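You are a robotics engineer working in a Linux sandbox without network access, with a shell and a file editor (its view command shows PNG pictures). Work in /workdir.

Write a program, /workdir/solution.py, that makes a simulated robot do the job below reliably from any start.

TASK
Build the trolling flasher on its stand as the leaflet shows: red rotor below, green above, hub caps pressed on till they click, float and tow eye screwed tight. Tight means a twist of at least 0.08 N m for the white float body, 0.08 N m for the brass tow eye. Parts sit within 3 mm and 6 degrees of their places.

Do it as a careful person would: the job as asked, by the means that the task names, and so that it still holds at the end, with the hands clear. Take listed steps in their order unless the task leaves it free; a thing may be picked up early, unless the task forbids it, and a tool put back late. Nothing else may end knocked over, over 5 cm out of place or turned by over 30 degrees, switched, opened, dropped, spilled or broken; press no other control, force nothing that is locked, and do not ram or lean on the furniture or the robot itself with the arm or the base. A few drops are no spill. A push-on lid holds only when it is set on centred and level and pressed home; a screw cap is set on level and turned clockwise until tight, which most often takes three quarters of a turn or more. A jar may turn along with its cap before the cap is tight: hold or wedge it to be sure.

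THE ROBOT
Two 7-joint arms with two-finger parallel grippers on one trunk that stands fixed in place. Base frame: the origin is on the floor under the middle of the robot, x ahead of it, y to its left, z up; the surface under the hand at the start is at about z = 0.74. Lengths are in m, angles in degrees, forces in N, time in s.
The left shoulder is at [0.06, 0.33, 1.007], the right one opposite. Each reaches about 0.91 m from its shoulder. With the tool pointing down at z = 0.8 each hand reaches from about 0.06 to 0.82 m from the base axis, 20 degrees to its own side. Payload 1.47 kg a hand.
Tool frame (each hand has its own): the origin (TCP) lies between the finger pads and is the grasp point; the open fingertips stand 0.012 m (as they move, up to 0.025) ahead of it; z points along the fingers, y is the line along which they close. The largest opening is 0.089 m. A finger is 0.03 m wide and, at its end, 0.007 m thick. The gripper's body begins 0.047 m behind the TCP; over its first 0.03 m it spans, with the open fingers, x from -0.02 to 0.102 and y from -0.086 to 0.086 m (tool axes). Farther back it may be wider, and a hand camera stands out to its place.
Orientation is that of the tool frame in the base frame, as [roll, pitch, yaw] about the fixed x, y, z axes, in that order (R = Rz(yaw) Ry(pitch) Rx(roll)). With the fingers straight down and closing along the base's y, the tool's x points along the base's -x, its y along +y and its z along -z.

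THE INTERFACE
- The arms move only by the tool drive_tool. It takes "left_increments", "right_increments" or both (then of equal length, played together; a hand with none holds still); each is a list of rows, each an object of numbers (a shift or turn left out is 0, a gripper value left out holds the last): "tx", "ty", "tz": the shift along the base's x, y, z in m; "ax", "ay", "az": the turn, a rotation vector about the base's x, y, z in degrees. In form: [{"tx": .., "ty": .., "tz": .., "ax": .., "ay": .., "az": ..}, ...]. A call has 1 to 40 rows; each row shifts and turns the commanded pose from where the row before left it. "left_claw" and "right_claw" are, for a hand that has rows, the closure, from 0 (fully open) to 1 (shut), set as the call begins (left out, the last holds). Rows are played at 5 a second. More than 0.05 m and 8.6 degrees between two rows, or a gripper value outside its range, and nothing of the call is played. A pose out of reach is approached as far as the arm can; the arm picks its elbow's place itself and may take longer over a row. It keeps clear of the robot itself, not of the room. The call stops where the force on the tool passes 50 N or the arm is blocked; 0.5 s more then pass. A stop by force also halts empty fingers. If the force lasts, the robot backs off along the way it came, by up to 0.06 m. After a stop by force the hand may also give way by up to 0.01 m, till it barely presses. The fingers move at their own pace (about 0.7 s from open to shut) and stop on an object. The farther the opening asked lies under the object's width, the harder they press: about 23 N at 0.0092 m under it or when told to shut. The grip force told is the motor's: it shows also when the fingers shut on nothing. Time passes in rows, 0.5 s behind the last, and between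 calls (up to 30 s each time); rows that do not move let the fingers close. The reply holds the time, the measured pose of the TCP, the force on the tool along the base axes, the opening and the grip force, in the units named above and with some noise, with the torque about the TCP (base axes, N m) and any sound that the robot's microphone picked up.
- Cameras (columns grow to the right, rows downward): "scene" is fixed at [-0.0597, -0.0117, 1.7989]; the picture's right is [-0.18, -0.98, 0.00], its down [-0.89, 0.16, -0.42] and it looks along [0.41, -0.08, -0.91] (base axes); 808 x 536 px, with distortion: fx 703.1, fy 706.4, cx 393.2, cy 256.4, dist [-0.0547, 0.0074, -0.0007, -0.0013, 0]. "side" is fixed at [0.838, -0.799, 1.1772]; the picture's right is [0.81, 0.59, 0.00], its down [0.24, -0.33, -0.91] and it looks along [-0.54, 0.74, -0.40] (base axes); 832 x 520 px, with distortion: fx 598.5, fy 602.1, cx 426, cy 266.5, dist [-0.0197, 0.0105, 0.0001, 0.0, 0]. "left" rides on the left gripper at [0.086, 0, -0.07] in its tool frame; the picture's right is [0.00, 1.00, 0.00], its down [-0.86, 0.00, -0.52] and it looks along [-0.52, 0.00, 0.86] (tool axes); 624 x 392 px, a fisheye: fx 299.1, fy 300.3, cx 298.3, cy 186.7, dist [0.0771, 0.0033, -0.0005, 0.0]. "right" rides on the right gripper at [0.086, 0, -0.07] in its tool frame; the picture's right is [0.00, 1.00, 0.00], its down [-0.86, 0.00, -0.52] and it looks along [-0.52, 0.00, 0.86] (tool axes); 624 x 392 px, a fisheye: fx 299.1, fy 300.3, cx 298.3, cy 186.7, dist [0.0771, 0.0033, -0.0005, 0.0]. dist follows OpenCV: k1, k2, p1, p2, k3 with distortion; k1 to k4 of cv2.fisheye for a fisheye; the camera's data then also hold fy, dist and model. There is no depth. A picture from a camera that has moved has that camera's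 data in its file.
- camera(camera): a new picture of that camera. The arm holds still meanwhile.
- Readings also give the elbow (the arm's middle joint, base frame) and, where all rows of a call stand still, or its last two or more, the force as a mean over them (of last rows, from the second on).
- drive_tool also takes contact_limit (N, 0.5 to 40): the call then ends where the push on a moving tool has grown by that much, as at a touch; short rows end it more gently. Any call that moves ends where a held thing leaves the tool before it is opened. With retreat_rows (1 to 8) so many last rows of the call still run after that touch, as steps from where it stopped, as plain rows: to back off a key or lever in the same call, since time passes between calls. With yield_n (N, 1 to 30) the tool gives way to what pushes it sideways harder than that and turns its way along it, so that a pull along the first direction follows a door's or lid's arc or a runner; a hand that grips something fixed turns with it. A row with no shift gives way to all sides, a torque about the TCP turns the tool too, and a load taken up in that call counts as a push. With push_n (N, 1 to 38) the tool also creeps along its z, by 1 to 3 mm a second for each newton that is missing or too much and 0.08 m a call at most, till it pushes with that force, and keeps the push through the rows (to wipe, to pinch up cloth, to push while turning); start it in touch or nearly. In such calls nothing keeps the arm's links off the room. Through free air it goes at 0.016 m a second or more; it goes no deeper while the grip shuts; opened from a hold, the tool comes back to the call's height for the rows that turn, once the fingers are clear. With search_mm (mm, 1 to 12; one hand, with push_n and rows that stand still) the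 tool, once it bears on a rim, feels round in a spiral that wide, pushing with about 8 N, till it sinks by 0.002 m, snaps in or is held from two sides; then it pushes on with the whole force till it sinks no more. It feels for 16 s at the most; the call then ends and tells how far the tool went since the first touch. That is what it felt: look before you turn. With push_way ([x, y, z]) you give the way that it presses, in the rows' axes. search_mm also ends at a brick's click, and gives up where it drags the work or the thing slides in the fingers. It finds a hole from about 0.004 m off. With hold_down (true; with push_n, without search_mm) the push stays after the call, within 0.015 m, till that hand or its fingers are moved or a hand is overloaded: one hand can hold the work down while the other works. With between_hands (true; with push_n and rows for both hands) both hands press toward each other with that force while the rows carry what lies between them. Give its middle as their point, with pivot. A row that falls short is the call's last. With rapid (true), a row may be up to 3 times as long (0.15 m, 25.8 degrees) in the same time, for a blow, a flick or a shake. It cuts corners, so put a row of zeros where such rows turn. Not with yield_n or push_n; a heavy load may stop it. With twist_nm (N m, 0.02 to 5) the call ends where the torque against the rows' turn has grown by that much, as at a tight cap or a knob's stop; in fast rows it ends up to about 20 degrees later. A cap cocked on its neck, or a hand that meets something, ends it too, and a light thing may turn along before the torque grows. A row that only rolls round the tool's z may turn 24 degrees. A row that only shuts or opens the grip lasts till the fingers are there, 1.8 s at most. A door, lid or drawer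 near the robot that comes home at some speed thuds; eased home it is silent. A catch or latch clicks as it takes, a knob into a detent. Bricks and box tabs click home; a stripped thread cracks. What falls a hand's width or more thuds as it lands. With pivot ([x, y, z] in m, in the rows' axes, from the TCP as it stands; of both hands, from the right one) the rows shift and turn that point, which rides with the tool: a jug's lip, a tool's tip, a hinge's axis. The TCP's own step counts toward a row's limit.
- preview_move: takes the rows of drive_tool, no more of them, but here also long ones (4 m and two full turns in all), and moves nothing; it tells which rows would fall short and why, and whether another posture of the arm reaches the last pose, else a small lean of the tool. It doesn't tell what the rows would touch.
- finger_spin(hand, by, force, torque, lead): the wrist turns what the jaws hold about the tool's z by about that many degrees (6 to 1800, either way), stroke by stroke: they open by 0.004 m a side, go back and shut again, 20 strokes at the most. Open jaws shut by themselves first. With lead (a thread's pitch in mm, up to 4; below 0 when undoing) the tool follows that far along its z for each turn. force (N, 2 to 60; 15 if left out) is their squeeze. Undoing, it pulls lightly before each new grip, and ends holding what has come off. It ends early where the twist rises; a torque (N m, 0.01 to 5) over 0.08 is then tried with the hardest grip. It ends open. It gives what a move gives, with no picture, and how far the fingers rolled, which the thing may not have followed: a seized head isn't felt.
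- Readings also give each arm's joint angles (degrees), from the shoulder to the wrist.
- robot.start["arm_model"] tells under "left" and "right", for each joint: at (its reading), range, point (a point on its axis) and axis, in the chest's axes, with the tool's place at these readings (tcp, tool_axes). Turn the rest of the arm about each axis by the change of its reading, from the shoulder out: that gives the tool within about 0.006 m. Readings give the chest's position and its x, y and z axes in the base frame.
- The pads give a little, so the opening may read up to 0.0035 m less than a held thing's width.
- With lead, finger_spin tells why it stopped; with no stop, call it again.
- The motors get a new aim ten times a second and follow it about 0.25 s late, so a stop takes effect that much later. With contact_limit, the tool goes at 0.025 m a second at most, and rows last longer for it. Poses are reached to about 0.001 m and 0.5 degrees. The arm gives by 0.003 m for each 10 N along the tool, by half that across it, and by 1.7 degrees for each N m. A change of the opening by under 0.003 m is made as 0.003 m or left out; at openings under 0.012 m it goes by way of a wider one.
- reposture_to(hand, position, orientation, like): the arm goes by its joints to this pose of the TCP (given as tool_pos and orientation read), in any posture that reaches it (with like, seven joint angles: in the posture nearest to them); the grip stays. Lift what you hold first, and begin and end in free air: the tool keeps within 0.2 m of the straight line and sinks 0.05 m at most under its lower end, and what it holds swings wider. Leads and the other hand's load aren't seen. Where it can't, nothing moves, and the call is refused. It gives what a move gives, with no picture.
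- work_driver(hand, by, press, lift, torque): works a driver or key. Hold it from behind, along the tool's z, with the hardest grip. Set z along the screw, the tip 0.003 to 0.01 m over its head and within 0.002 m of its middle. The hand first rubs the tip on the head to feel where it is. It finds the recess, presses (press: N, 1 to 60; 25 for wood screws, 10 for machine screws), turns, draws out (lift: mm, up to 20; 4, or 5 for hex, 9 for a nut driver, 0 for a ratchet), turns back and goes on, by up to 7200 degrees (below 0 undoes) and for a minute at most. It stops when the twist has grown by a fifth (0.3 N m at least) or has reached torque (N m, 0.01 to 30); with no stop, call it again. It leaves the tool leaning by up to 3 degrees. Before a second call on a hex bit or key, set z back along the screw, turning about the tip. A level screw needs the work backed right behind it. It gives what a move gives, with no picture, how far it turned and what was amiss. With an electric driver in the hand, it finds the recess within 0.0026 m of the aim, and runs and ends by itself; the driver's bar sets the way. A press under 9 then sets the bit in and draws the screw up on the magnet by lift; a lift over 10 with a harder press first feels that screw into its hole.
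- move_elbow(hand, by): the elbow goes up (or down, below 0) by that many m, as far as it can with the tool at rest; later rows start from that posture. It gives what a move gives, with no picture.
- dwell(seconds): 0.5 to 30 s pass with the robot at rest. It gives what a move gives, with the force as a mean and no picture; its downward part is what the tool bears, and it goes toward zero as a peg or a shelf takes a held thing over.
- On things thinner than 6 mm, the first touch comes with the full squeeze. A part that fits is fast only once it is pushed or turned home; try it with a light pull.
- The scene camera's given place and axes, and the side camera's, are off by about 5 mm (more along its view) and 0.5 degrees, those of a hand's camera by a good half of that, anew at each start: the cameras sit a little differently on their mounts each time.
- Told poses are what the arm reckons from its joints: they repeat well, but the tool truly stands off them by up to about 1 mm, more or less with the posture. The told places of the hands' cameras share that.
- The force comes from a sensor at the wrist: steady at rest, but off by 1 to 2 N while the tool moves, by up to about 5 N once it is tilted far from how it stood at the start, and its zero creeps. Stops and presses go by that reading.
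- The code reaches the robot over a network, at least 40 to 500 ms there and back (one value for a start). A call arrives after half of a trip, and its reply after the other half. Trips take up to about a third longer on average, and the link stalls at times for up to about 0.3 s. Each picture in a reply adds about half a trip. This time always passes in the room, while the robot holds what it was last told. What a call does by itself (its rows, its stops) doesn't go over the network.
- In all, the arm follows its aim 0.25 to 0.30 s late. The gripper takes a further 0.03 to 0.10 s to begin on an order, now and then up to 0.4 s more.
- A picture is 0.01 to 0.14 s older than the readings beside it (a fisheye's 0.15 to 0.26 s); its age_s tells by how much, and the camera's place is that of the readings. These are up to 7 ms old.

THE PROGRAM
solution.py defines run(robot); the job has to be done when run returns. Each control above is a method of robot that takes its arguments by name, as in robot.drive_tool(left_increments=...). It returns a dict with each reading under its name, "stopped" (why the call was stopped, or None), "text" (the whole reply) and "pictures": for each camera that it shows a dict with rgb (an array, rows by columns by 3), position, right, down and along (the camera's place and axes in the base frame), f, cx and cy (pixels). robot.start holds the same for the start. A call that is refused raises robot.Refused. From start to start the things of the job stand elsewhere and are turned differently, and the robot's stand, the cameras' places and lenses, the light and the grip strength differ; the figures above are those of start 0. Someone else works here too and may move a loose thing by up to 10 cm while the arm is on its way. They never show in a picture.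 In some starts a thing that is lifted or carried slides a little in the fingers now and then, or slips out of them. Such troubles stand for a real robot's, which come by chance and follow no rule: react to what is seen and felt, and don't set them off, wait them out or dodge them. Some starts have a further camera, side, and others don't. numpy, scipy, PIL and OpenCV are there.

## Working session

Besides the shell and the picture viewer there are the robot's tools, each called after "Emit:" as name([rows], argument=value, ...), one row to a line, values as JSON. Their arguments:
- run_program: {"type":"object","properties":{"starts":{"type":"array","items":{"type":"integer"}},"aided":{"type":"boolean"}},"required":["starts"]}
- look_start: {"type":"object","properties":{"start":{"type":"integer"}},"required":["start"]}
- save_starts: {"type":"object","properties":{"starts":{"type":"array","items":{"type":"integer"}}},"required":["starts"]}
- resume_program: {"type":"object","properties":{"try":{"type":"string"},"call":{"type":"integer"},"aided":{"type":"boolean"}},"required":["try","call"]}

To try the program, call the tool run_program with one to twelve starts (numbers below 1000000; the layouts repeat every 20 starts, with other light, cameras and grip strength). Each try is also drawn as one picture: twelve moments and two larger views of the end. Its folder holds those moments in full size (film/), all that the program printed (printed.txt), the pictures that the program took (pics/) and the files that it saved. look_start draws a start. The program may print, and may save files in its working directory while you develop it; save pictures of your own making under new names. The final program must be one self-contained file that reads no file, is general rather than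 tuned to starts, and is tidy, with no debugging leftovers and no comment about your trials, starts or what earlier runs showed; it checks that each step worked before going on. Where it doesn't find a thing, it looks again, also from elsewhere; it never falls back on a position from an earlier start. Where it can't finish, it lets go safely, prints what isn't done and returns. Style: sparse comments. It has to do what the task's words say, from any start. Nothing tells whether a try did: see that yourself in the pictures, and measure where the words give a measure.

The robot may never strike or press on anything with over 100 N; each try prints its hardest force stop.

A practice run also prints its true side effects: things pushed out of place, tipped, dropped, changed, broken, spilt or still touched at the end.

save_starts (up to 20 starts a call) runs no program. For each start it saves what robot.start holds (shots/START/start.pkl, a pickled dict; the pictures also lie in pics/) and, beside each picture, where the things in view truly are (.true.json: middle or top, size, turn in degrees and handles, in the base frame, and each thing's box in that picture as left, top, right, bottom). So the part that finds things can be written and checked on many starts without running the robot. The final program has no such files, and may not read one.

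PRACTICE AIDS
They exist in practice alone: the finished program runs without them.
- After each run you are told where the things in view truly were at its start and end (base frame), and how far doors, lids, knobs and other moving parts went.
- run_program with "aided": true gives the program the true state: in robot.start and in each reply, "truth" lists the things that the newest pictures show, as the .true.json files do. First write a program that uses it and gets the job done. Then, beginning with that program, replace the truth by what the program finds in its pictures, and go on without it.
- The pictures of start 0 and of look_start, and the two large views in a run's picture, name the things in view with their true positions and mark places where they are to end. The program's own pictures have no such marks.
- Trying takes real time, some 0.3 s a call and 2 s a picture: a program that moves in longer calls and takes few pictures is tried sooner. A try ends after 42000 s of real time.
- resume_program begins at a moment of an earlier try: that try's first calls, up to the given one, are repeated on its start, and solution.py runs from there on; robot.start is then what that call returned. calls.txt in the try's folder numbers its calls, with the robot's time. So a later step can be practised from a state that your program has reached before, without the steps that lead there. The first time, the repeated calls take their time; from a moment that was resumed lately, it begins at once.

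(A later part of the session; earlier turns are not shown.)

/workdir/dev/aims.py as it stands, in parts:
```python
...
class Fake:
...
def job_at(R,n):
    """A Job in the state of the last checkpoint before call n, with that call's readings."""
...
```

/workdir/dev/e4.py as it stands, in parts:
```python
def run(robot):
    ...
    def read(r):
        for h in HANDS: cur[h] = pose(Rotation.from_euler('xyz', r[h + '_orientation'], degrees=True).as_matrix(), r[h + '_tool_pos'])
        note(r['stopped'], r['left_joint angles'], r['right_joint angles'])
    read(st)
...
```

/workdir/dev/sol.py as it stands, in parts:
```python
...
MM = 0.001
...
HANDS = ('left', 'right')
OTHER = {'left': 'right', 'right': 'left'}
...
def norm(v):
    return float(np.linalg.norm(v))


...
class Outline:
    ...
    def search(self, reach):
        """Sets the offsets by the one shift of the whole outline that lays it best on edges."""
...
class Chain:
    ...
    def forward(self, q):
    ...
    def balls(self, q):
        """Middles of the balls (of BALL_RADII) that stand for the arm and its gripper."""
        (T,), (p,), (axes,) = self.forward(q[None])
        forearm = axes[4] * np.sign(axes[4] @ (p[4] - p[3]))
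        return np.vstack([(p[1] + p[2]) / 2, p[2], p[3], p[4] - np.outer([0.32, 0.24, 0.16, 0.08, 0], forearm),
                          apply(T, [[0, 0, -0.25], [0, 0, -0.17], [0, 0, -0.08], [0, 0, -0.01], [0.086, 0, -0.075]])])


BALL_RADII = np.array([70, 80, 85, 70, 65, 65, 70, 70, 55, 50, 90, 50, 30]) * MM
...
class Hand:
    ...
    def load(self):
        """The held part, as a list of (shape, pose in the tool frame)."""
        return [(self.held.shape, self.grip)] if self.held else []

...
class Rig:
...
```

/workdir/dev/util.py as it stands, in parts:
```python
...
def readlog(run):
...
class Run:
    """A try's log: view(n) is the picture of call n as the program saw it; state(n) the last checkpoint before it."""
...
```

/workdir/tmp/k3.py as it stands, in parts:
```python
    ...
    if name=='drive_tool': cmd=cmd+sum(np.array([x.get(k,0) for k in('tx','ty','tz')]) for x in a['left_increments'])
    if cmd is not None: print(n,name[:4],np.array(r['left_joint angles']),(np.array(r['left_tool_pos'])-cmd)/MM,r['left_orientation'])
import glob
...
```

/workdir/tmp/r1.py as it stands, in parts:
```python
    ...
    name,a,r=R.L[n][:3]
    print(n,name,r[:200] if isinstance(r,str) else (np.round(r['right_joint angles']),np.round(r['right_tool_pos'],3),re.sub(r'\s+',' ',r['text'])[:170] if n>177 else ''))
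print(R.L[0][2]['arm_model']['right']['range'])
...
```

```bash
cd /workdir; sed -n 972,1314p tmp/final.py
```

```text
# -------------------------------------------------------------------- arms

HOME = np.array([0, 0, 0, 110, 0, 70, 0.0])
DOWN = np.diag([-1.0, 1.0, -1.0])


def lean_and_yaw(R):
    """Splits tool orientations into a lean from straight down (rotation vector) and a yaw."""
    z = R[..., 2]
    axis = np.cross(-Z, z)
    lean = unit(axis + 1e-9 * X) * np.degrees(np.arctan2(np.linalg.norm(axis, axis=-1), -z[..., 2]))[..., None]
    upright = Rotation.from_rotvec(-lean, degrees=True).as_matrix() @ R @ DOWN
    return lean, np.degrees(np.arctan2(upright[..., 1, 0], upright[..., 0, 0]))


def locks(qa, qb):
    """Whether the wrist comes straight between two postures. Rows wind the arm up there."""
    return np.minimum(np.abs(qa[..., 5]), np.abs(qb[..., 5])) * np.sign(qa[..., 5] * qb[..., 5]) < 8


class Chain:
    """Kinematics of one arm, for many postures at once."""

    def __init__(self, model, chest):
        self.at, self.range = np.array(model['at']), np.array(model['range'])
        self.axes = unit(np.array(model['axis'])) @ chest[:3, :3].T
        self.points = apply(chest, np.array(model['point']))
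        self.tool = chest @ pose(Rotation.from_matrix(np.array(model['tool_axes']).T).as_matrix(), model['tcp'])
        self.skew = np.array([np.cross(np.eye(3), a) for a in self.axes])
        self.shoulder = self.points[0]
        T, _, axes = self.forward(HOME[None])
        self.home_azimuth = heading(T[0, :3, 3] - self.shoulder)
        self.home_yaw = lean_and_yaw(T[0, :3, :3])[1]
        self.sense = np.sign(axes[0, [0, 6], 2])

    def forward(self, q):
        a = np.radians(q - self.at)[..., None, None]
        turns = np.eye(3) + np.sin(a) * self.skew + (1 - np.cos(a)) * (self.skew @ self.skew)
        R, p = np.broadcast_to(np.eye(3), (len(q), 3, 3)), np.zeros((len(q), 3))
        points, axes = np.empty((len(q), 7, 3)), np.empty((len(q), 7, 3))
        for i in range(7):
            points[:, i], axes[:, i] = R @ self.points[i] + p, R @ self.axes[i]
            R = R @ turns[:, i]
            p = points[:, i] - R @ self.points[i]
        T = np.zeros((len(q), 4, 4))
        T[:, :3, :3], T[:, :3, 3], T[:, 3, 3] = R @ self.tool[:3, :3], R @ self.tool[:3, 3] + p, 1
        return T, points, axes

    def azimuth(self, T):
        wrist = T[..., :3, 3] - 0.22 * T[..., :3, 2] - self.shoulder
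        return np.degrees(np.arctan2(wrist[..., 1], wrist[..., 0]))

    def roll(self, T):
        """Yaw of the tool from the middle of the wrist's range."""
        return wrap(lean_and_yaw(T[..., :3, :3])[1] - self.home_yaw - self.azimuth(T) + self.home_azimuth)

    def descend(self, q, goals):
        pull = np.array([0, 0, 2e-5, 0, 3e-6, 0, 0])
        for _ in range(18):
            T, points, axes = self.forward(q)
            miss = np.c_[goals[:, :3, 3] - T[:, :3, 3],
                         0.2 * Rotation.from_matrix(goals[:, :3, :3] @ T[:, :3, :3].transpose(0, 2, 1)).as_rotvec()]
            J = np.concatenate([np.cross(axes, T[:, None, :3, 3] - points), 0.2 * axes], 2)
            H = J @ J.transpose(0, 2, 1) + np.diag(pull + 1e-4)
            step = np.linalg.solve(H, J @ miss[..., None] - (10 * pull * np.radians(q))[..., None])[..., 0]
            q = q + np.degrees(step) * np.minimum(1, 0.5 / (np.abs(step).max(1, keepdims=True) + 1e-9))
            q = np.c_[np.clip(q, *self.range.T)[:, :6], wrap(q[:, 6])]
        room = np.minimum(q - self.range[:, 0], self.range[:, 1] - q)
        cost = 2 * (np.maximum(0, 1 - room / [45, 45, 45, 25, 45, 45, 45]) ** 2).sum(1) + (q[:, 4] / 110) ** 2
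        cost += 3 * np.maximum(0, 1 - np.abs(q[:, 5]) / 25) + np.maximum(0, 1 - q[:, 3] / 60) ** 2 * 8
        cost += (np.maximum(0, -np.sign(self.shoulder[1]) * (q[:, 0] + q[:, 2]) - 55) / 20) ** 2
        bad = (np.linalg.norm(miss, axis=1) > 0.005) | (room.min(1) < 9) | (q[:, 3] < 30) | (np.abs(q[:, 2]) > 35)
        return q, np.where(bad, np.inf, cost)

    def solve(self, goals):
        """Elbow-up postures for the tool poses, and a cost for each (infinite where out of reach)."""
        seed = np.tile(HOME, (len(goals), 1))
        seed[:, 0] = self.sense[0] * wrap(self.azimuth(goals) - self.home_azimuth)
        seed[:, 6] = self.sense[1] * self.roll(goals)
        q, cost = self.descend(seed, goals)
        twisted = np.flatnonzero(np.abs(q[:, 4]) > 90)
        if len(twisted):
            seed = q[twisted] * [1, 1, 1, 1, 1, -1, 1] - np.sign(q[twisted, 4:5]) * [0, 0, 0, 0, 180, 0, 180]
            other, other_cost = self.descend(seed, goals[twisted])
            better = other_cost < cost[twisted]
            q[twisted[better]], cost[twisted[better]] = other[better], other_cost[better]
        return q, cost

    def posture(self, T):
        q, cost = self.solve(T[None])
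        return q[0] if np.isfinite(cost[0]) else None

    def goes_on(self, q, T):
        """Whether rows take the arm from this posture to a pose nearby."""
        there = self.posture(T)
        return there is not None and np.abs(there - q).max() < 45

    def balls(self, q):
        """Middles of the balls (of BALL_RADII) that stand for the arm and its gripper."""
        (T,), (p,), (axes,) = self.forward(q[None])
        forearm = axes[4] * np.sign(axes[4] @ (p[4] - p[3]))
        return np.vstack([(p[1] + p[2]) / 2, p[2], p[3], p[4] - np.outer([0.32, 0.24, 0.16, 0.08, 0], forearm),
                          apply(T, [[0, 0, -0.25], [0, 0, -0.17], [0, 0, -0.08], [0, 0, -0.01], [0.086, 0, -0.075]])])


BALL_RADII = np.array([70, 80, 85, 70, 65, 65, 70, 70, 55, 50, 90, 50, 30]) * MM
ARM_BALLS = np.arange(len(BALL_RADII)) < 8


OPEN = 88.9
STILL = [{}]
SHARES = (0.25, 0.33, 0.33, 0.5, 1)
# The twist (N m) from which a screwed part is tight.
TIGHT = 0.08


class Setback(Exception):
    """Something went wrong that another attempt may mend."""


class Lost(Setback):
    """Things no longer lie where they were seen."""


class Blocked(Setback):
    """An arm finds no way from where it is."""


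def line(A, B, step, degrees=6.0):
    far, turned_by = gap(A, B)
    count = max(1, math.ceil(max(far / step, turned_by / degrees) - 1e-6))
    return [between(A, B, (k + 1) / count) for k in range(count)]


def backed(T, distance):
    return shifted(T, -distance * T[:3, 2])


class Hand:
    """One arm with its gripper and camera. Openings are in mm."""

    def __init__(self, rig, name, chain):
        self.rig, self.name, self.chain = rig, name, chain
        self.side = 1 if name == 'left' else -1
        self.mount, self.cast, self.bias = MOUNT, 0.0, np.zeros(3)
        self.held = self.grip = self.width = self.sets = self.sent = None
        self.tried = []

    def read(self, reply):
        R = Rotation.from_euler('xyz', reply[self.name + '_orientation'], degrees=True).as_matrix()
        self.told = pose(R, reply[self.name + '_tool_pos'])
        self.q = np.array(reply[self.name + '_joint angles'])
        self.opening = reply[self.name + '_opening'] / MM
        self.force = np.array(reply[self.name + '_wrist_force'])
        self.moment = np.array(reply[self.name + '_moment'])

    @property
    def T(self):
        """The tool's pose, as its camera's data have it."""
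        return shifted(self.told, self.bias)

    @property
    def order(self):
        """The pose that the arm has been told to keep. Rows count from here."""
        return shifted(self.sent, self.bias)

    @property
    def other(self):
        return self.rig.hands[OTHER[self.name]]

    @property
    def load(self):
        """The held part, as a list of (shape, pose in the tool frame)."""
        return [(self.held.shape, self.grip)] if self.held else []

    def stance(self, T=None, q=None, opening=None):
        return Stance(self.chain, self.T if T is None else T, self.q if q is None else q,
                      self.opening if opening is None else opening, self.load)

    def call(self, name, path, **arguments):
        """Makes a call that moves along the path. Returns why it was stopped, if it was."""
        stopped = self.rig.call(name, **arguments)['stopped'] or ''
        if "row's line" in stopped:
            fine = path[:1] + [S for A, B in itertools.pairwise(path) for S in line(A, B, 0.3 * MM, 0.3)]
            self.sent = shifted(min(fine, key=lambda S: np.dot(gap(S, self.T), (1 / MM, 1))), -self.bias)
        else:
            self.sent = self.told if stopped or 'push_n' in arguments else shifted(path[-1], -self.bias)
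        for hand in (self, self.other):
            if hand.held and (hand.opening < min(hand.width / 3, 1) or hand is self and 'left the' in stopped):
                kind, hand.held = hand.held, None
                raise Lost(f'the {kind.name} slipped out of the fingers')
        return stopped

    def drive(self, poses, opening=None, rest=0, **options):
        """Goes through the poses. Returns why it was stopped, if it was."""
        poses = [self.order, *poses]
        rows = [dict(zip(('tx', 'ty', 'tz', 'ax', 'ay', 'az'), np.r_[B[:3, 3] - A[:3, 3], turn_of(B @ inv(A))].tolist()))
                for A, B in itertools.pairwise(poses)] + STILL * rest
        poses += poses[-1:] * rest
        if opening is not None:
            options[self.name + '_claw'] = float(np.clip(1 - opening / OPEN, 0, 1))
        for k in range(0, len(rows), 40):
            stopped = self.call('drive_tool', poses[k:k + 41], **{self.name + '_increments': rows[k:k + 40]}, **options)
            if stopped:
                return stopped
        return ''

    def feel(self, goal, step, limit):
        """A straight move that ends at a touch. Tells whether there was one."""
        return bool(self.drive(line(self.order, goal, step), contact_limit=limit))

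    def glide(self, goal):
        """A straight move through free air."""
        for leeway in (0.002, 0.006):
            if self.drive(line(self.order, goal, 0.025, 8)):
                break
            if gap(self.T, goal)[0] < leeway:
                return
            self.sent = self.told
        raise Lost(f'the {self.name} arm was held up')

    def jaws(self, opening):
        self.drive([], opening, rest=1)

    def let_go(self, opening=None):
        self.held = None
        self.jaws(opening or max(self.width, self.opening) + 2 * LEEWAY)

    @contextlib.contextmanager
    def leaving(self, opening, way):
        """Whatever happens within, the part stays where it is, and the hand opens and draws back."""
        self.held = None
        try:
            yield
        finally:
            self.jaws(opening)
            self.glide(shifted(self.order, way))

    def reposture(self, T, q, share):
        """Goes to the posture by the joints. Where the robot declines, rows do a share of the way. Tells whether it is there."""
        angles = Rotation.from_matrix(T[:3, :3]).as_euler('xyz', degrees=True).tolist()
        try:
            stopped, share = self.call('reposture_to', [T], hand=self.name, position=(T[:3, 3] - self.bias).tolist(),
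                                       orientation=angles, like=q.tolist()), 1
        except self.rig.robot.Refused:
            poses = self.chain.forward(np.linspace(self.q, self.q + share * (q - self.q), 8))[0]
            poses[:, :3, 3] += self.order[:3, 3] - poses[0, :3, 3]
            stopped = self.drive([S for A, B in itertools.pairwise(poses) for S in line(A, B, 0.025, 7)], contact_limit=12)
        if stopped or share == 1 and gap(self.T, T)[0] > 0.01:
            self.sent = self.told
            raise Setback(f'the {self.name} arm was held up')
        return share == 1

    def look(self):
        view = View(self.rig.robot.camera(camera=self.name)['pictures'][self.name], self.cast)
        view.tool = view.T @ inv(MOUNT)
        self.bias = view.tool[:3, 3] - self.told[:3, 3]
        view.T = view.tool @ self.mount
        view.hands = gripper(view.tool, self.opening + 0.8)[:2] + gripper(self.other.T, self.other.opening + 0.8)
        return view

    def tune(self, views):
        """Learns the camera's place and colours from some of its views with open fingers, and corrects these."""
        self.mount, self.cast = calibrate(views, self.opening + 0.8), colour_cast([view.rgb for view in views])
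        for view in views:
            view.T, view.cast = view.tool @ self.mount, self.cast
        return views


class Turning:
    """A hand that turns the part between its fingers about its axis. Angles count clockwise from mid-stroke."""

    def __init__(self, hand, part, middle=0):
        self.hand, self.centre, self.axis = hand, part[:3, 3], part[:3, 2]
        hand.drive([], rest=3)
        self.middle, self.idle = turned(hand.T, turn(self.axis * -middle), self.centre), self.twist

    @property
    def reached(self):
        return -turn_of(self.hand.order @ inv(self.middle)) @ self.axis

    @property
    def twist(self):
        return (self.hand.moment + np.cross(self.hand.T[:3, 3] - self.centre, self.hand.force)) @ self.axis

    def to(self, goal, step, sunk=0.0, **options):
        angles = np.linspace(self.reached, goal, math.ceil(abs(goal - self.reached) / step) + 1)[1:]
        poses = [shifted(turned(self.middle, turn(self.axis * -a), self.centre), self.axis * -sunk) for a in angles]
        return self.hand.drive(poses, **options)

    def regrip(self, start, opening):
        hand = self.hand
        hand.jaws(opening)
        hand.sent = hand.told
        upright = angle(hand.T[:3, 2], -self.axis) < 10
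        if self.to(start, 22.5 if upright else 8, rest=3, rapid=upright):
            raise Setback(f'the {hand.name} arm was held up')
        self.idle = self.twist
        hand.jaws(0)
        if abs(hand.opening - hand.width) > 2.5:
            raise Lost('the fingers missed the part to be turned')

    def screw(self, span, opening, turns, deeper=0.0):
        """Turns stroke by stroke, and slowly once it is stiff, to the thread's end. Tells whether it became tight."""
        twist, stiff, wary = 0, 0, 0
        for _ in range(round(turns * 360 / span) + 80):
            if self.reached > span / 2 - 1:
                turns -= span / 360
                if turns < 0:
                    break
                self.middle, deeper = shifted(self.middle, self.axis * -deeper), 0
                self.regrip(-span / 2, opening)
            if wary > 0:
                stopped = self.to(min(self.reached + 1.5, span / 2), 4, 0.003, rest=3)
            else:
                stopped = self.to(span / 2, 8.4 if span > 90 else 3, 0.0015, rest=3, twist_nm=0.075)
            twist = self.twist - self.idle
            stiff += twist > 0.045
            wary = 5 if stopped or twist > 0.045 else wary - 1
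            if twist > 2.2 * TIGHT or stiff > 28:
                break
        return twist > 1.2 * TIGHT


class Rig:
    def __init__(self, robot):
        self.robot, start = robot, robot.start
        chest = pose(Rotation.from_matrix(np.array(start['chest axes']).T).as_matrix(), start['chest position'])
        self.hands = {name: Hand(self, name, Chain(start['arm_model'][name], chest)) for name in HANDS}
        self.sounds = ''
        for hand in self.hands.values():
            hand.read(start)
            hand.sent = hand.told

    def call(self, name, **arguments):
        reply = getattr(self.robot, name)(**arguments)
        self.sounds += str(reply.get('heard', ''))
        for hand in self.hands.values():
            hand.read(reply)
        return reply


# --------------------------------------------------------- keeping clear
```

```bash
cd /workdir; export OMP_NUM_THREADS=1; cat dev/calls.py | head -30 | cut -c1-200; cat dev/aims.py | head -60 | cut -c1-200; sed -n 1478,1829p tmp/final.py | sed -n '221,352p'
```

```text
import sys; sys.path.insert(0,'/workdir/dev')
from util import *
L=readlog('/workdir/runs/'+sys.argv[1])
for n in range(int(sys.argv[2]),min(int(sys.argv[3])+1,len(L))):
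    name,a,r,t=L[n]
    if name=='camera': continue
    if not isinstance(r,dict): print(n,name,'REFUSED',r[:100]); continue
    h=a.get('hand') or next((h for h in HANDS if h+'_increments' in a),'left'); rows=a.get(h+'_increments',[])
    d=sum((np.array([x.get(k,0) for k in('tx','ty','tz','ax','ay','az')]) for x in rows),np.zeros(6))
    o={k[:9]:(round(v,2) if isinstance(v,float) else v) for k,v in a.items() if k not in(h+'_increments','hand','position','orientation','like','push_way')}
    f=lambda v,k=1:' '.join(f'{x:.{k}f}' for x in v)
    print(n,f"t{r['time']:.1f}",h[0],name[:5],len(rows),f(d[:3]/MM),'|',f(d[3:],0),o or '','-> p',f(np.array(r[h+'_tool_pos'])/MM),'yaw',f"{r[h+'_orientation'][2]:.0f}",'F',f(r[h+'_wrist_force']),'M',
import sys,re; sys.path[:0]=['/workdir/dev','/workdir']
from util import *
import sol
OLD=[16,48,60,72,72,72,72,84,94,138,150,162,162,162,162,174,184,196]
NAMES={'keel':'keel','bead':'bead','red hub':'red rotor','green hub':'green rotor','red vane':'red leaf','green vane':'green leaf','red cap':'red hub cap','green cap':'green hub cap'}
MID={'keel':(0,0,43.5),'bead':(0,0,6),'hub':(0,0,12),'cap':(0,0,5.2),'vane':(37.25,0,1.8)}
class Fake:
    Refused=Exception
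def job_at(R,n):
    """A Job in the state of the last checkpoint before call n, with that call's readings."""
    rb=Fake(); rb.start=R.L[0][2]; job=Job(rb); st=R.state(n)
    job.room=job.tower.room=st['room']; job.loose,job.tower.parts=st['loose'],st['parts']; job.__dict__.update(st.get('extra',{}))
    if isinstance(job.offered,bool): job.offered=None
    if R.dir.split('/')[-1]<'013':
        for k,p in enumerate(job.tower.parts): p.T=shifted(p.T,Z*(STEPS[k][1]-OLD[k])*MM)
    for h in job.hands: h.__dict__.update(st['hands'][h.name]); h.read(R.reading(n))
    for h in job.hands: h.sent=h.told
    return job
def mockjob(w,n):
    rb=Fake(); rb.start=pickle.load(open(f'/workdir/shots/{w}/start.pkl','rb')); job=Job(rb); st=load_state(f'/workdir/tmp/mock{w}/state_{n:04d}.pkl')
    job.room=job.tower.room=st['room']; job.loose,job.tower.parts=st['loose'],st['parts']; job.__dict__.update(st['extra'])
    for h in job.hands: h.__dict__.update(st['hands'][h.name])
    return job
def feed(R,job,ns):
    """Makes the hands' next looks return the pictures of these calls."""
    q={}
    for n in ns: q[R.L[n][1]['camera']]=n
    def camera(camera): return {'pictures':{camera:withrgb(R.L[q[camera]][2]['pictures'][camera])}}
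    job.rig.robot.camera=camera
    for h in job.hands: h.read(R.reading(ns[0])); h.sent=h.told
def episodes(name):
    """Lists of the calls at which the aims of one set_on ended."""
    out=[]; prev=''
    for l in open(f'/workdir/runs/{name}/notes.txt'):
        m=re.match(r'\[(\d+) .*?\] (\S+)',l)
        if not m: continue
        if m[2].startswith('====='): out.append([])
        if m[2]=='grip' and prev=='sight': out[-1].append(int(m[1]))
        if m[2] not in('slid?','spun?'): prev=m[2]
    return [e for e in out if e]
def truth_at(R,n): return next(x[2]['truth'] for x in R.L[n::-1] if isinstance(x[2],dict) and 'truth' in x[2])
def error(R,n,job,hand,D):
    tr=truth_at(R,n); k=hand.held
    def near(name,P):
        c=[np.array(t['centre']) for t in tr if NAMES.get(name,'?') in t['name']]
        c=min(c,key=lambda c:norm(c-P)) if c else None
        return c if c is not None and norm(c-P)<0.012 else None
    if k.sort not in MID: return None
    P=apply(hand.T@hand.grip,np.array(MID[k.sort])*MM); t=near(k.name,P)
    if t is None: return None
    refs=[job.tower.last('hub')] if k.sort=='vane' else [p for p in job.tower.head() if p.kind.sort in('keel','bead','hub','cap')] or job.tower.parts[-1:]
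    es=[]
    for p in refs:
        if p.kind.sort in MID:
            Q=apply(D@p.T,np.array(MID[p.kind.sort])*MM); u=near(p.kind.name,Q)
            if u is not None: es.append(Q-u)
    if not es:
        u=[np.array(x['centre']) for x in tr if 'stand' in x['name']][0]; z=job.tower.top(); Q=apply(D,np.r_[job.room.stand[:2,3],z]); es=[Q-np.r_[u[:2],z]]
    return (P-t)/MM,np.mean(es,0)/MM
if __name__=='__main__':
# Who takes a part with which grasp, the part's pose for that, and what for: to 'set' it on, 'pass' it on or 'move' it.
Pick = collections.namedtuple('Pick', 'cost hand grasps g place purpose')


def plan_pick(starts, purpose, bounds, onward, limit=np.inf):
    """The cheapest Pick, or None. onward(hand, g) costs what follows, at no less than bounds(hand)."""
    best = None
    for hand, start in starts.items():
        def exact(g):
            first = start.exact(g)
            last = first and onward(hand, g)
            return last and Pick(start.grasps.cost[g] + first[0] + last[0], hand, start.grasps, g, first[1], purpose)

        least = start.grasps.cost + start.bound + bounds(hand)
        found = cheapest(np.where(least < limit, least, np.inf), exact, 4000 if purpose == 'move' else 400)
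        if found and found.cost < limit:
            best, limit = found, found.cost
    return best


def plan_fetch(starts, ends):
    """How to pick a part up so that this hand, or after it the other, can set it on."""
    def passed(hand, g):
        found = taking_over(ends[hand].grasps.T[g], ends[hand].grasps.width[g], ends[hand.other])
        return found and (found[0] + 2,)

    direct = plan_pick(starts, 'set', lambda hand: ends[hand].bound, lambda hand, g: ends[hand].exact(g))
    return plan_pick(starts, 'pass', lambda hand: (ends[hand].grasps.cost + ends[hand.other].bound).min() + 2.6, passed,
                     direct.cost if direct else np.inf) or direct


# The grasp and the stroke (degrees) to turn a built part with. The float's rod has to pass the gripper's housing.
WRENCHES = {sort: (Grasps([(T, width, 0, False, 0)]), span) for sort, T, width, span in (
    ('float', pointing_down(0, Z * 0.025) @ pose(turn(Y * -30)) @ pose(None, [0.003, 0, -0.014]), 30, 60),
    ('eye', pointing_down(0, Z * (14 + finger_tip(4)) * MM), 4, 180))}


def plan_stroke(hand, part, space):
    """The cost of the best stroke with which the hand can turn a built part, and its poses and postures."""
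    grasp, span = WRENCHES[part.kind.sort]
    holds = Holds(hand, grasp, np.array([part.T @ pose(turn(Z * -a)) for a in range(0, 360, 15)]), space, False)
    costs = np.array([(np.isfinite(bound) and holds.check(k, 0) or [np.inf])[0] for k, (bound,) in enumerate(holds.bounds)])
    strokes = (np.arange(0, 360, part.kind.spin or 15)[:, None] + np.arange(0, span + 1, 15)) % 360 // 15
    q = holds.q[:, 0]
    costs = np.where(np.abs(np.diff(q[strokes], axis=1)).max((1, 2)) < 35, costs[strokes].max(1), np.inf)
    return costs.min(), [(holds.places[k] @ grasp.T[0], q[k]) for k in strokes[costs.argmin()]]


def plan_meeting(giver, G, width, space):
    """Where in the air the other hand can take the giver's part with the grasp G: the part's pose, or None."""
    taker, own = giver.other, inv(giver.grip)
    local = frame(own[:3, 2] - G[:3, 2], own[:3, 2] + G[:3, 2], (own[:3, 3] + G[:3, 3]) / 2)
    across, centre = -Y * giver.side, space.room.stand[:3, 3]
    places, bounds = [], []
    for x, y, z, yaw, pitch in itertools.product((-0.1, 0), (-0.24, -0.16, 0.16, 0.24), (0.09, 0.14, 0.2, 0.27),
                                                 (-30, 0, 30), (-25, 0)):
        spot = np.array([np.mean([T[0, 3] for _, T in space.room.trays]) + 0.03 + x, centre[1] + y, TABLE + z])
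        R = turn(Z * yaw) @ turn(Y * pitch)
        places.append(frame(R @ across, R @ -Z, spot) @ inv(local))
        bounds.append(5 * z + 2 * norm(spot - giver.T[:3, 3]))
    places = np.array(places)
    (qa, first), (qb, second) = giver.chain.solve(places @ own), taker.chain.solve(places @ G)

    def exact(i):
        held = giver.stance(places[i] @ own, qa[i])
        stances = [held, Stance(giver.chain, backed(places[i] @ own, STANDOFF), qa[i], giver.opening + 2 * LEEWAY),
                   Stance(taker.chain, places[i] @ G, qb[i], width + 2 * GAPE),
                   Stance(taker.chain, backed(places[i] @ G, STANDOFF), qb[i], OPEN)]
        if (all(space.clearance(stance, 0.02) > 0.018 for stance in stances)
                and Space(space.room, [], [held]).of_arms(stances[2], 0.01) > 0.005
                and giver.chain.goes_on(qa[i], backed(places[i] @ own, 1.2 * STANDOFF))
                and taker.chain.goes_on(qb[i], backed(places[i] @ G, 1.2 * STANDOFF))):
            return bounds[i], places[i]

    bounds = bounds + first + second
    found = cheapest(bounds, exact)
    return found and found[1]


def outlooks():
    """Tool poses whose camera looks at the origin, each with the camera's direction from there and a cost."""
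    rows = []
    for yaw, rise, far, roll, off in itertools.product(range(0, 360, 15), (12, 22, 35, 50, 65), (0.15, 0.18, 0.22, 0.28),
                                                       (-50, 0, 50), (-20, -5, 10)):
        R = turn(Z * yaw) @ turn(Y * rise)
        T = frame(R @ Z, R @ X, R @ X * -far) @ pose(turn(Z * roll) @ turn(X * off)) @ inv(MOUNT)
        rows.append((T, R @ -X, (far - 0.15) * 14 + (angle(T[:3, 2], -Z) / 75) ** 2))
    return [np.array(column) for column in zip(*rows)]


OUTLOOKS, OUTLOOK_SIDES, OUTLOOK_COSTS = outlooks()
OUTERMOST = np.vstack([box((-15, 15), (-50, 50), (12,)), box((0,), (-80, 80), (-45,)), box((-22, 32), (-53, 53), (-47, -110)),
                       box((-57, 104), (0,), (-85,))]) * MM


def plan_look(hand, points, space, bodies, banned=(), side=None, apart_by=80, rise=40):
    """A pose from which the hand's camera shows the points past the bodies, from `apart_by` degrees off a side."""
    centre = points.mean(0)
    poses = np.concatenate([OUTLOOKS, [shifted(hand.T, -centre)]])
    poses[:, :3, 3] += centre
    camera = hand.T @ MOUNT
    far, aim = norm(camera[:3, 3] - centre), angle(camera[:3, 2], centre - camera[:3, 3])
    sides = np.vstack([OUTLOOK_SIDES, unit(camera[:3, 3] - centre)])
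    bounds = np.r_[OUTLOOK_COSTS, (far - 0.15) * 14 if aim < 24 else np.inf]
    bounds += ((np.degrees(np.arcsin(sides[:, 2])) - rise) / 35) ** 2
    if side is not None:
        bounds += ((np.degrees(np.arccos(np.clip(sides @ unit(side), -1, 1))) - apart_by) / (0.45 * apart_by)) ** 2
    bounds += 12 * np.maximum(0, 0.1 - (poses[:, :3, 3] - 0.1 * poses[:, :3, 2] - space.room.stand[:3, 3])[:, 1] * hand.side)
    bounds += np.abs(hand.chain.roll(poses) - hand.chain.roll(hand.T)) / 300
    for T in banned:
        bounds[(np.linalg.norm(poses[:, :3, 3] - T[:3, 3], axis=1) < 0.04) & (poses[:, :3, 2] @ T[:3, 2] > 0.93)] = np.inf
    tried = np.flatnonzero(bounds < bounds.min() + 6)
    around = Space(space.room, space.bodies + [body for other in space.others for body in other.bodies[1:]])
    corners = OUTERMOST @ poses[tried, :3, :3].transpose(0, 2, 1) + poses[tried, None, :3, 3]
    bounds[tried[around.of_points(corners, 0.02).min(1) < 0.018]] = np.inf
    bounds += 2 * np.maximum(0, poses[:, :2, 2] @ unit(hand.chain.shoulder - centre)[:2])
    tried = np.argsort(bounds)[:300]
    q, cost = hand.chain.solve(poses[tried])

    def exact(i):
        T = poses[tried[i]]
        eye = apply(T, MOUNT[:3, 3])
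        if space.clearance(hand.stance(T, q[i], OPEN), 0.014) > 0.012:
            hidden = np.any([shape.hides(apply(inv(S), eye), apply(inv(S), points), -4 * MM)
                             for shape, S in bodies + gripper(T, OPEN)[:1]], 0)
            return bounds[tried[i]] + cost[i] + 3 * hidden.mean(), T

    found = cheapest(bounds[tried] + cost, exact, 150)
    return found and found[1]


# --------------------------------------------------------------- the tower
```

```bash
cd /workdir; export OMP_NUM_THREADS=1; cat > tmp/q1.py <<'E'
import sys; sys.path[:0]=['/workdir/dev','/workdir']
from aims import *
R=Run('019_start120'); L=R.L
for n in (623,631,632,634,636,637,638,651):
    name,a,r,t=L[n]
    if not isinstance(r,dict): print(n,name,{k:np.round(v,3) if not isinstance(v,str) else v for k,v in a.items()},r); continue
    print(n,name,r['text'][:420].replace('\n',' | ')); print('    ',r['left_joint angles'],r['left_orientation'],r['right_joint angles'])
job=job_at(R,638)
for h in job.hands:
    print(h.name,h.chain.points.round(3)[:2]); print(h.chain.balls(h.q).round(3))
E
python tmp/q1.py
```

```text
623 reposture_to {'hand': 'left', 'position': array([ 0.267, -0.276,  1.045]), 'orientation': array([-159.664,   37.169, -176.967]), 'like': array([ 81.074,  13.385,  -1.833,  99.503, -43.878,  47.226, -79.494])} it found no way there; nothing moved
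631 reposture_to {'hand': 'left', 'position': array([ 0.243, -0.263,  0.895]), 'orientation': array([-159.664,   37.169, -176.967]), 'like': array([ 82.844,  21.349,  -3.548, 110.884, -60.475,  35.01 , -56.535])} it found no way there; nothing moved
632 drive_tool time: 1100.2 | left_tool_pos: [0.2705, -0.2458, 0.9213] | left_orientation: [-157.7, 33.0, -169.2] | left_wrist_force: [-2.8, -2.1, 1.0] | left_moment: [0.33, -0.18, 0.31] | left_opening: 0.0888 | left_grasp_force: 0.2 | left_joint angles: [48.4, 20.3, 31.8, 110.7, -65.5, 44.2, -53.0] | left_elbow: [0.1349, 0.2041, 1.266] | left hand out of reach, approached as far as the arm can: row 11 (row 11: the arm would meet the other arm; shor
     [48.4, 20.3, 31.8, 110.7, -65.5, 44.2, -53.0] [-157.7, 33.0, -169.2] [-20.1, -7.6, -3.0, 155.1, 45.1, 59.5, -64.8]
634 drive_tool time: 1102.6 | left_tool_pos: [0.2706, -0.2458, 0.9215] | left_orientation: [-157.6, 33.0, -169.2] | left_wrist_force: [-3.0, -2.1, 1.0] | left_moment: [0.35, -0.21, 0.33] | left_opening: 0.0888 | left_grasp_force: 0.1 | left_joint angles: [48.4, 20.3, 31.9, 110.7, -65.5, 44.1, -53.0] | left_elbow: [0.1349, 0.2041, 1.266] | left hand out of reach, approached as far as the arm can: row 1 (row 1: the arm would meet the other arm; short 
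     [48.4, 20.3, 31.9, 110.7, -65.5, 44.1, -53.0] [-157.6, 33.0, -169.2] [-20.1, -7.6, -3.0, 155.1, 45.1, 59.5, -64.8]
636 drive_tool time: 1105.0 | left_tool_pos: [0.2634, -0.2421, 0.9444] | left_orientation: [-157.6, 33.0, -169.2] | left_wrist_force: [-2.8, -2.0, 1.0] | left_moment: [0.32, -0.18, 0.31] | left_opening: 0.0888 | left_grasp_force: 0.0 | left_joint angles: [47.7, 17.2, 33.3, 111.1, -61.8, 45.4, -55.8] | left_elbow: [0.125, 0.2152, 1.2739] | left hand out of reach, approached as far as the arm can: row 2 (row 2: the arm would meet the other arm; short 
     [47.7, 17.2, 33.3, 111.1, -61.8, 45.4, -55.8] [-157.6, 33.0, -169.2] [-20.1, -7.6, -3.0, 155.1, 45.1, 59.5, -64.8]
637 drive_tool time: 1105.9 | left_tool_pos: [0.2635, -0.2423, 0.9441] | left_orientation: [-157.6, 33.0, -169.2] | left_wrist_force: [-2.9, -2.0, 1.0] | left_moment: [0.32, -0.19, 0.31] | left_opening: 0.0888 | left_grasp_force: 0.1 | left_joint angles: [47.8, 17.3, 33.2, 111.1, -61.9, 45.4, -55.8] | left_elbow: [0.125, 0.2152, 1.2739] | left hand out of reach, approached as far as the arm can: row 1 (row 1: the arm would meet the other arm; short 
     [47.8, 17.3, 33.2, 111.1, -61.9, 45.4, -55.8] [-157.6, 33.0, -169.2] [-20.1, -7.6, -3.0, 155.1, 45.1, 59.5, -64.8]
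638 drive_tool time: 1107.1 | left_tool_pos: [0.2635, -0.2423, 0.9442] | left_orientation: [-157.6, 33.0, -169.2] | left_wrist_force: [-2.7, -2.0, 1.1] | left_moment: [0.32, -0.16, 0.3] | left_opening: 0.0888 | left_grasp_force: 0.0 | left_joint angles: [47.8, 17.3, 33.2, 111.1, -61.9, 45.4, -55.8] | left_elbow: [0.125, 0.2152, 1.2739] | left hand out of reach, approached as far as the arm can: row 1 (row 1: the arm would meet the other arm; short b
     [47.8, 17.3, 33.2, 111.1, -61.9, 45.4, -55.8] [-157.6, 33.0, -169.2] [-20.1, -7.6, -3.0, 155.1, 45.1, 59.5, -64.8]
651 drive_tool time: 1120.8 | left_tool_pos: [0.2634, -0.2423, 0.9442] | left_orientation: [-157.6, 33.0, -169.2] | left_wrist_force: [-2.7, -2.3, 1.0] | left_moment: [0.36, -0.17, 0.33] | left_opening: 0.0888 | left_grasp_force: 0.1 | left_joint angles: [47.8, 17.3, 33.2, 111.1, -61.9, 45.4, -55.8] | left_elbow: [0.125, 0.2152, 1.2739] | left hand out of reach, approached as far as the arm can: row 1 (row 1: the arm would meet the other arm; short 
     [47.8, 17.3, 33.2, 111.1, -61.9, 45.4, -55.8] [-157.6, 33.0, -169.2] [-20.1, -7.6, -3.0, 155.1, 45.1, 59.5, -64.8]
left [[0.06  0.33  1.007]
 [0.06  0.33  1.007]]
[[ 0.089  0.298  1.147]
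 [ 0.118  0.266  1.287]
 [ 0.125  0.215  1.274]
 [ 0.144  0.154  1.323]
 [ 0.148  0.089  1.277]
 [ 0.152  0.024  1.231]
 [ 0.156 -0.042  1.184]
 [ 0.16  -0.107  1.138]
 [ 0.122 -0.172  1.138]
 [ 0.167 -0.194  1.076]
 [ 0.218 -0.219  1.006]
 [ 0.258 -0.239  0.951]
 [ 0.15  -0.234  0.955]]
right [[ 0.06  -0.33   1.007]
 [ 0.06  -0.33   1.007]]
[[ 0.042 -0.323  1.152]
 [ 0.024 -0.316  1.297]
 [ 0.071 -0.337  1.304]
 [ 0.143 -0.367  1.327]
 [ 0.182 -0.384  1.259]
 [ 0.222 -0.4    1.192]
 [ 0.262 -0.417  1.125]
 [ 0.301 -0.433  1.057]
 [ 0.344 -0.483  1.019]
 [ 0.346 -0.43   0.959]
 [ 0.348 -0.37   0.891]
 [ 0.349 -0.324  0.838]
 [ 0.433 -0.358  0.898]]
```

View /workdir/start0/pics/000_side.png

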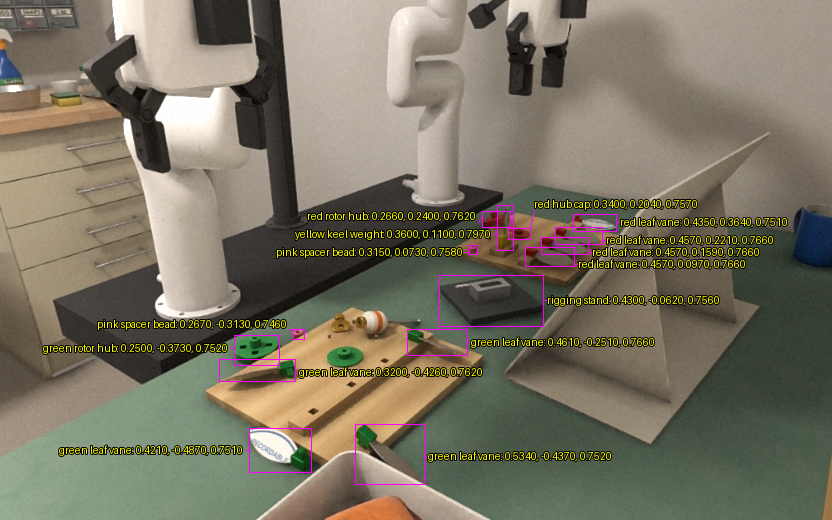

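```bash
cd /workdir; export OMP_NUM_THREADS=1; cat > tmp/q2.py <<'E'
import sys,glob,re,os; sys.path[:0]=['/workdir/dev','/workdir']
from aims import *
rows=[]; ev=[]
for d in sorted(glob.glob('/workdir/runs/01[3-9]_*')):
    if not os.path.exists(d+'/log.pkl'): continue
    L=readlog(d); rb=Fake(); rb.start=L[0][2]; rig=Rig(rb); last=None; nref=0
    for n,(name,a,r,t) in enumerate(L):
        if not isinstance(r,dict): nref+=1; ev.append((d[-12:],n,'REF',a.get('hand'),r,np.array(a.get('like',[0]*7)),last)); continue
        if 'left_joint angles' not in r or name=='camera': continue
        last={h:np.array(r[h+'_joint angles']) for h in HANDS}
        rows.append((d[-12:],n,last['left'],last['right']))
        m=re.search(r'(left|right) hand out of reach[^\n]*',r.get('text',''))
        if m: ev.append((d[-12:],n,'SHORT',m[1],m[0],last[m[1]],last))
pickle.dump((rows,ev),open('/workdir/tmp/q2.pkl','wb'))
print(len(rows))
for e in ev:
    if e[2]=='SHORT' and not (e[0].endswith('120') and e[1]>636): print(e[0],e[1],e[4][:5],e[4][52:200],e[5].round())
import collections
print(collections.Counter(e[4] for e in ev if e[2]=='REF'))
print(collections.Counter(e[0] for e in ev if e[2]=='REF'))
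E
python tmp/q2.py
```

```text
18618
017_start115 627 left   can: row 5 (row 5: the arm would meet the other arm; short by 0.01 m and 2.0 degrees) [  24.   61.   90.   65.   87.  -34. -119.]
018_start135 180 right m can: row 6 (row 6: the arm would meet the other arm; short by 0.011 m and 4.0 degrees) [ 57.  14.  22. 115. -65.  40. -20.]
018_start135 182 right m can: row 2 (row 2: the arm would meet the other arm; short by 0.015 m and 4.0 degrees) [ 58.  18.  21. 113. -68.  39. -21.]
018_start135 183 right m can: row 1 (row 1: the arm would meet the other arm; short by 0.015 m and 4.0 degrees) [ 57.  17.  21. 113. -68.  39. -21.]
019_start120 632 left   can: row 11 (row 11: the arm would meet the other arm; short by 0.014 m and 3.0 degrees) [ 48.  20.  32. 111. -66.  44. -53.]
019_start120 634 left   can: row 1 (row 1: the arm would meet the other arm; short by 0.021 m and 3.0 degrees) [ 48.  20.  32. 111. -66.  44. -53.]
019_start120 635 left   can: row 1 (row 1: the arm would meet the other arm; short by 0.021 m and 3.0 degrees) [ 48.  20.  32. 111. -66.  44. -53.]
019_start120 636 left   can: row 2 (row 2: the arm would meet the other arm; short by 0.019 m and 0.0 degrees) [ 48.  17.  33. 111. -62.  45. -56.]
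Counter({'it found no way there; nothing moved': 160})
Counter({'017_start115': 11, '015_start119': 10, '018_start132': 9, 's/013_start8': 8, '015_start104': 8, '018_start127': 8, '018_start135': 8, '014_start102': 7, '015_start107': 7, '017_start112': 7, '018_start123': 7, '014_start108': 6, '015_start113': 6, '016_start103': 6, '019_start120': 5, '019_start126': 5, '016_start106': 4, '019_start122': 4, '019_start125': 4, 's/013_start2': 3, 's/013_start5': 3, '017_start116': 3, '019_start124': 3, '014_start101': 2, '015_start100': 2, '016_start105': 2, '016_start109': 2, '017_start114': 2, '017_start118': 2, '018_start131': 2, '018_start138': 2, '019_start121': 2})
```

```bash
cd /workdir; export OMP_NUM_THREADS=1; cat > tmp/q3.py <<'E'
import sys; sys.path[:0]=['/workdir/dev','/workdir']
from aims import *
rows,ev=pickle.load(open('/workdir/tmp/q2.pkl','rb'))
rb=Fake(); rb.start=pickle.load(open('/workdir/shots/0/start.pkl','rb')); rig=Rig(rb); C={h:rig.hands[h].chain for h in HANDS}
def info(h,q,qo):
    o=OTHER[h]; b=C[h].balls(q); bo=C[o].balls(qo); _,(p,),(ax,)=C[o].forward(qo[None])
    g=cdist(b,bo)-BALL_RADII[:,None]-BALL_RADII; g[8:,8:]=9; k=np.unravel_index(g.argmin(),g.shape)
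    sh=np.linalg.norm(b-p[1],axis=1)-BALL_RADII; j=sh.argmin()
    d=b[j]-p[1]
    col=np.linalg.norm((b-p[1])[:,:2],axis=1)-BALL_RADII+9*(b[:,2]>1.0)
    mast=np.linalg.norm(b[:,:2]-[-0.08,0],axis=1)-BALL_RADII
    return g.min(),k,sh.min(),j,d@ax[1],d[2],col.min(),mast.min()
for e in ev:
    if e[2]=='SHORT' and not (e[0].endswith('120') and e[1]>636):
        i=info(e[3],e[5],e[6][OTHER[e[3]]]); print(e[0],e[1],e[3],'arms %.0f'%(i[0]/MM),[int(x) for x in i[1]],'shoulder %.0f ball %d along j2 %.0f dz %.0f col %.0f mast %.0f'%(i[2]/MM,i[3],i[4]/MM,i[5]/MM,i[6]/MM,i[7]/MM))
out=[]
for name,n,ql,qr in rows:
    for h,q,qo in (('left',ql,qr),('right',qr,ql)):
        i=info(h,q,qo); out.append((name,n,h,*i))
for key,lab in ((5,'shoulder'),(9,'col'),(10,'mast')):
    seen=set(); print(lab)
    for o in sorted(out,key=lambda o:o[key]):
        if (o[0],o[1]//15) in seen: continue
        seen.add((o[0],o[1]//15)); print('  ',o[0],o[1],o[2],'arms %.0f shoulder %.0f ball %d along j2 %.0f dz %.0f col %.0f mast %.0f'%(o[3]/MM,o[5]/MM,o[6],o[7]/MM,o[8]/MM,o[9]/MM,o[10]/MM))
        if len(seen)>(11 if key==5 else 4): break
E
python tmp/q3.py
```

```text
017_start115 627 left arms 3 [10, 7] shoulder 283 ball 10 along j2 102 dz 133 col 9252 mast 308
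018_start135 180 right arms 59 [8, 0] shoulder 94 ball 12 along j2 -97 dz -34 col 89 mast 160
018_start135 182 right arms 55 [8, 0] shoulder 94 ball 12 along j2 -89 dz -51 col 83 mast 166
018_start135 183 right arms 56 [8, 0] shoulder 95 ball 12 along j2 -89 dz -50 col 84 mast 166
019_start120 632 left arms 50 [8, 0] shoulder 109 ball 10 along j2 157 dz -24 col 104 mast 179
019_start120 634 left arms 50 [8, 0] shoulder 107 ball 10 along j2 156 dz -23 col 103 mast 178
019_start120 635 left arms 50 [8, 0] shoulder 107 ball 10 along j2 156 dz -23 col 103 mast 178
019_start120 636 left arms 47 [8, 0] shoulder 103 ball 10 along j2 158 dz -0 col 101 mast 169
shoulder
   018_start135 181 right arms 59 shoulder 94 ball 12 along j2 -97 dz -34 col 89 mast 160
   019_start120 654 left arms 78 shoulder 103 ball 10 along j2 133 dz -1 col 101 mast 169
   019_start120 637 left arms 46 shoulder 103 ball 10 along j2 158 dz -1 col 101 mast 169
   014_start101 521 left arms 98 shoulder 116 ball 8 along j2 140 dz 55 col 108 mast 146
   019_start121 526 left arms 99 shoulder 117 ball 8 along j2 140 dz 55 col 108 mast 146
   014_start101 525 left arms 129 shoulder 117 ball 8 along j2 143 dz 6 col 120 mast 149
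   016_start110 498 left arms 71 shoulder 127 ball 10 along j2 113 dz -108 col 98 mast 150
   015_start113 659 left arms 21 shoulder 134 ball 10 along j2 81 dz -99 col 111 mast 154
   015_start100 477 left arms 80 shoulder 138 ball 7 along j2 186 dz 64 col 206 mast 104
   019_start126 472 left arms 133 shoulder 145 ball 12 along j2 146 dz -60 col 134 mast 77
   019_start126 480 left arms 140 shoulder 149 ball 7 along j2 203 dz -71 col 138 mast 110
   019_start120 546 left arms 136 shoulder 151 ball 12 along j2 161 dz -50 col 145 mast 159
col
   018_start135 182 right arms 55 shoulder 94 ball 12 along j2 -89 dz -51 col 83 mast 166
   016_start110 498 left arms 71 shoulder 127 ball 10 along j2 113 dz -108 col 98 mast 150
   019_start120 654 left arms 78 shoulder 103 ball 10 along j2 133 dz -1 col 101 mast 169
   019_start120 636 left arms 47 shoulder 103 ball 10 along j2 158 dz -0 col 101 mast 169
   014_start101 523 left arms 98 shoulder 116 ball 8 along j2 141 dz 55 col 108 mast 146
mast
   016_start103 201 right arms 68 shoulder 250 ball 10 along j2 -154 dz -50 col 234 mast 33
   016_start103 211 right arms 186 shoulder 250 ball 10 along j2 -330 dz -50 col 234 mast 33
   018_start123 221 right arms 85 shoulder 251 ball 10 along j2 -144 dz -49 col 235 mast 34
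   018_start123 232 right arms 210 shoulder 250 ball 10 along j2 -326 dz -49 col 235 mast 35
   018_start123 240 right arms 212 shoulder 250 ball 10 along j2 -323 dz -49 col 235 mast 35
```

```bash
cd /workdir; grep -n -A14 "def glide" src/i_hand.py; grep -n -A17 "def reposture" src/i_hand.py; grep -n -A18 "def follow" src/l_job.py | head -30; grep -n "resume" -B2 -A22 dev/logwrap.py | head -90; cat dev/mk.sh; cat dev/sub.py
```

```text
104:    def glide(self, goal):
105-        """A straight move through free air."""
106-        for leeway in (0.002, 0.006):
107-            if self.drive(line(self.order, goal, 0.025, 8)):
108-                break
109-            if gap(self.T, goal)[0] < leeway:
110-                return
111-            note('glide off', (self.T[:3, 3] - goal[:3, 3]) / MM, self.force)
112-            self.sent = self.told
113-        raise Lost(f'the {self.name} arm was held up')
114-
115-    def jaws(self, opening):
116-        self.drive([], opening, rest=1)
117-
118-    def let_go(self, opening=None):
132:    def reposture(self, T, q, share):
133-        """Goes to the posture by the joints. Where the robot declines, rows do a share of the way. Tells whether it is there."""
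134-        angles = Rotation.from_matrix(T[:3, :3]).as_euler('xyz', degrees=True).tolist()
135-        try:
136-            stopped, share = self.call('reposture_to', [T], hand=self.name, position=(T[:3, 3] - self.bias).tolist(),
137-                                       orientation=angles, like=q.tolist()), 1
138-        except self.rig.robot.Refused:
139-            note('reposture refused', share, self.q, q)
140-            poses = self.chain.forward(np.linspace(self.q, self.q + share * (q - self.q), 8))[0]
141-            poses[:, :3, 3] += self.order[:3, 3] - poses[0, :3, 3]
142-            stopped = self.drive([S for A, B in itertools.pairwise(poses) for S in line(A, B, 0.025, 7)], contact_limit=12)
143-        if stopped or share == 1 and gap(self.T, T)[0] > 0.01:
144-            self.sent = self.told
145-            raise Setback(f'the {self.name} arm was held up')
146-        return share == 1
147-
148-    def look(self):
149-        view = View(self.rig.robot.camera(camera=self.name)['pictures'][self.name], self.cast)
111:    def follow(self, hand, goal, roundabout=False):
112-        """Takes the hand along a route, which is planned anew where the arm has left it. Tells whether it got there."""
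113-        for share in SHARES:
114-            legs = self.space(hand).route(hand, goal, roundabout)
115-            if roundabout: note('roundabout', hand.name, legs and len(legs))
116-            if legs is None:
117-                break
118-            for T, before, after in legs:
119-                if after is None:
120-                    hand.glide(T)
121-                elif np.abs(hand.q - before).max() > 25 or not hand.reposture(T, after, share):
122-                    note('replan', hand.name, np.abs(hand.q - before).max())
123-                    break
124-            else:
125-                return True
126-        return False
127-
128-    def park(self, hand, stances=()):
129-        """Takes the hand out of the way of these stances of the other arm."""
#!/bin/bash
cd /workdir; dev/build.sh; cat dev/sol.py "$@" dev/logwrap.py > solution.py; python -m pyflakes solution.py 2>/dev/null | head; python -c "import solution"
def sub(f,a,b,n=1):
    f='/workdir/src/'+[x for x in __import__('os').listdir('/workdir/src') if x.startswith(f+'_')][0] if len(f)==1 else f
    s=open(f).read(); assert s.count(a)>=1,(f,a); open(f,'w').write(s.replace(a,b) if n==0 else s.replace(a,b,n))
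def between(f,a,b,new):
    import os
    f='/workdir/src/'+[x for x in os.listdir('/workdir/src') if x.startswith(f+'_')][0] if len(f)==1 else f
    s=open(f).read(); i=s.index(a); j=s.index(b,i) if b else len(s); open(f,'w').write(s[:i]+new+s[j:])
```

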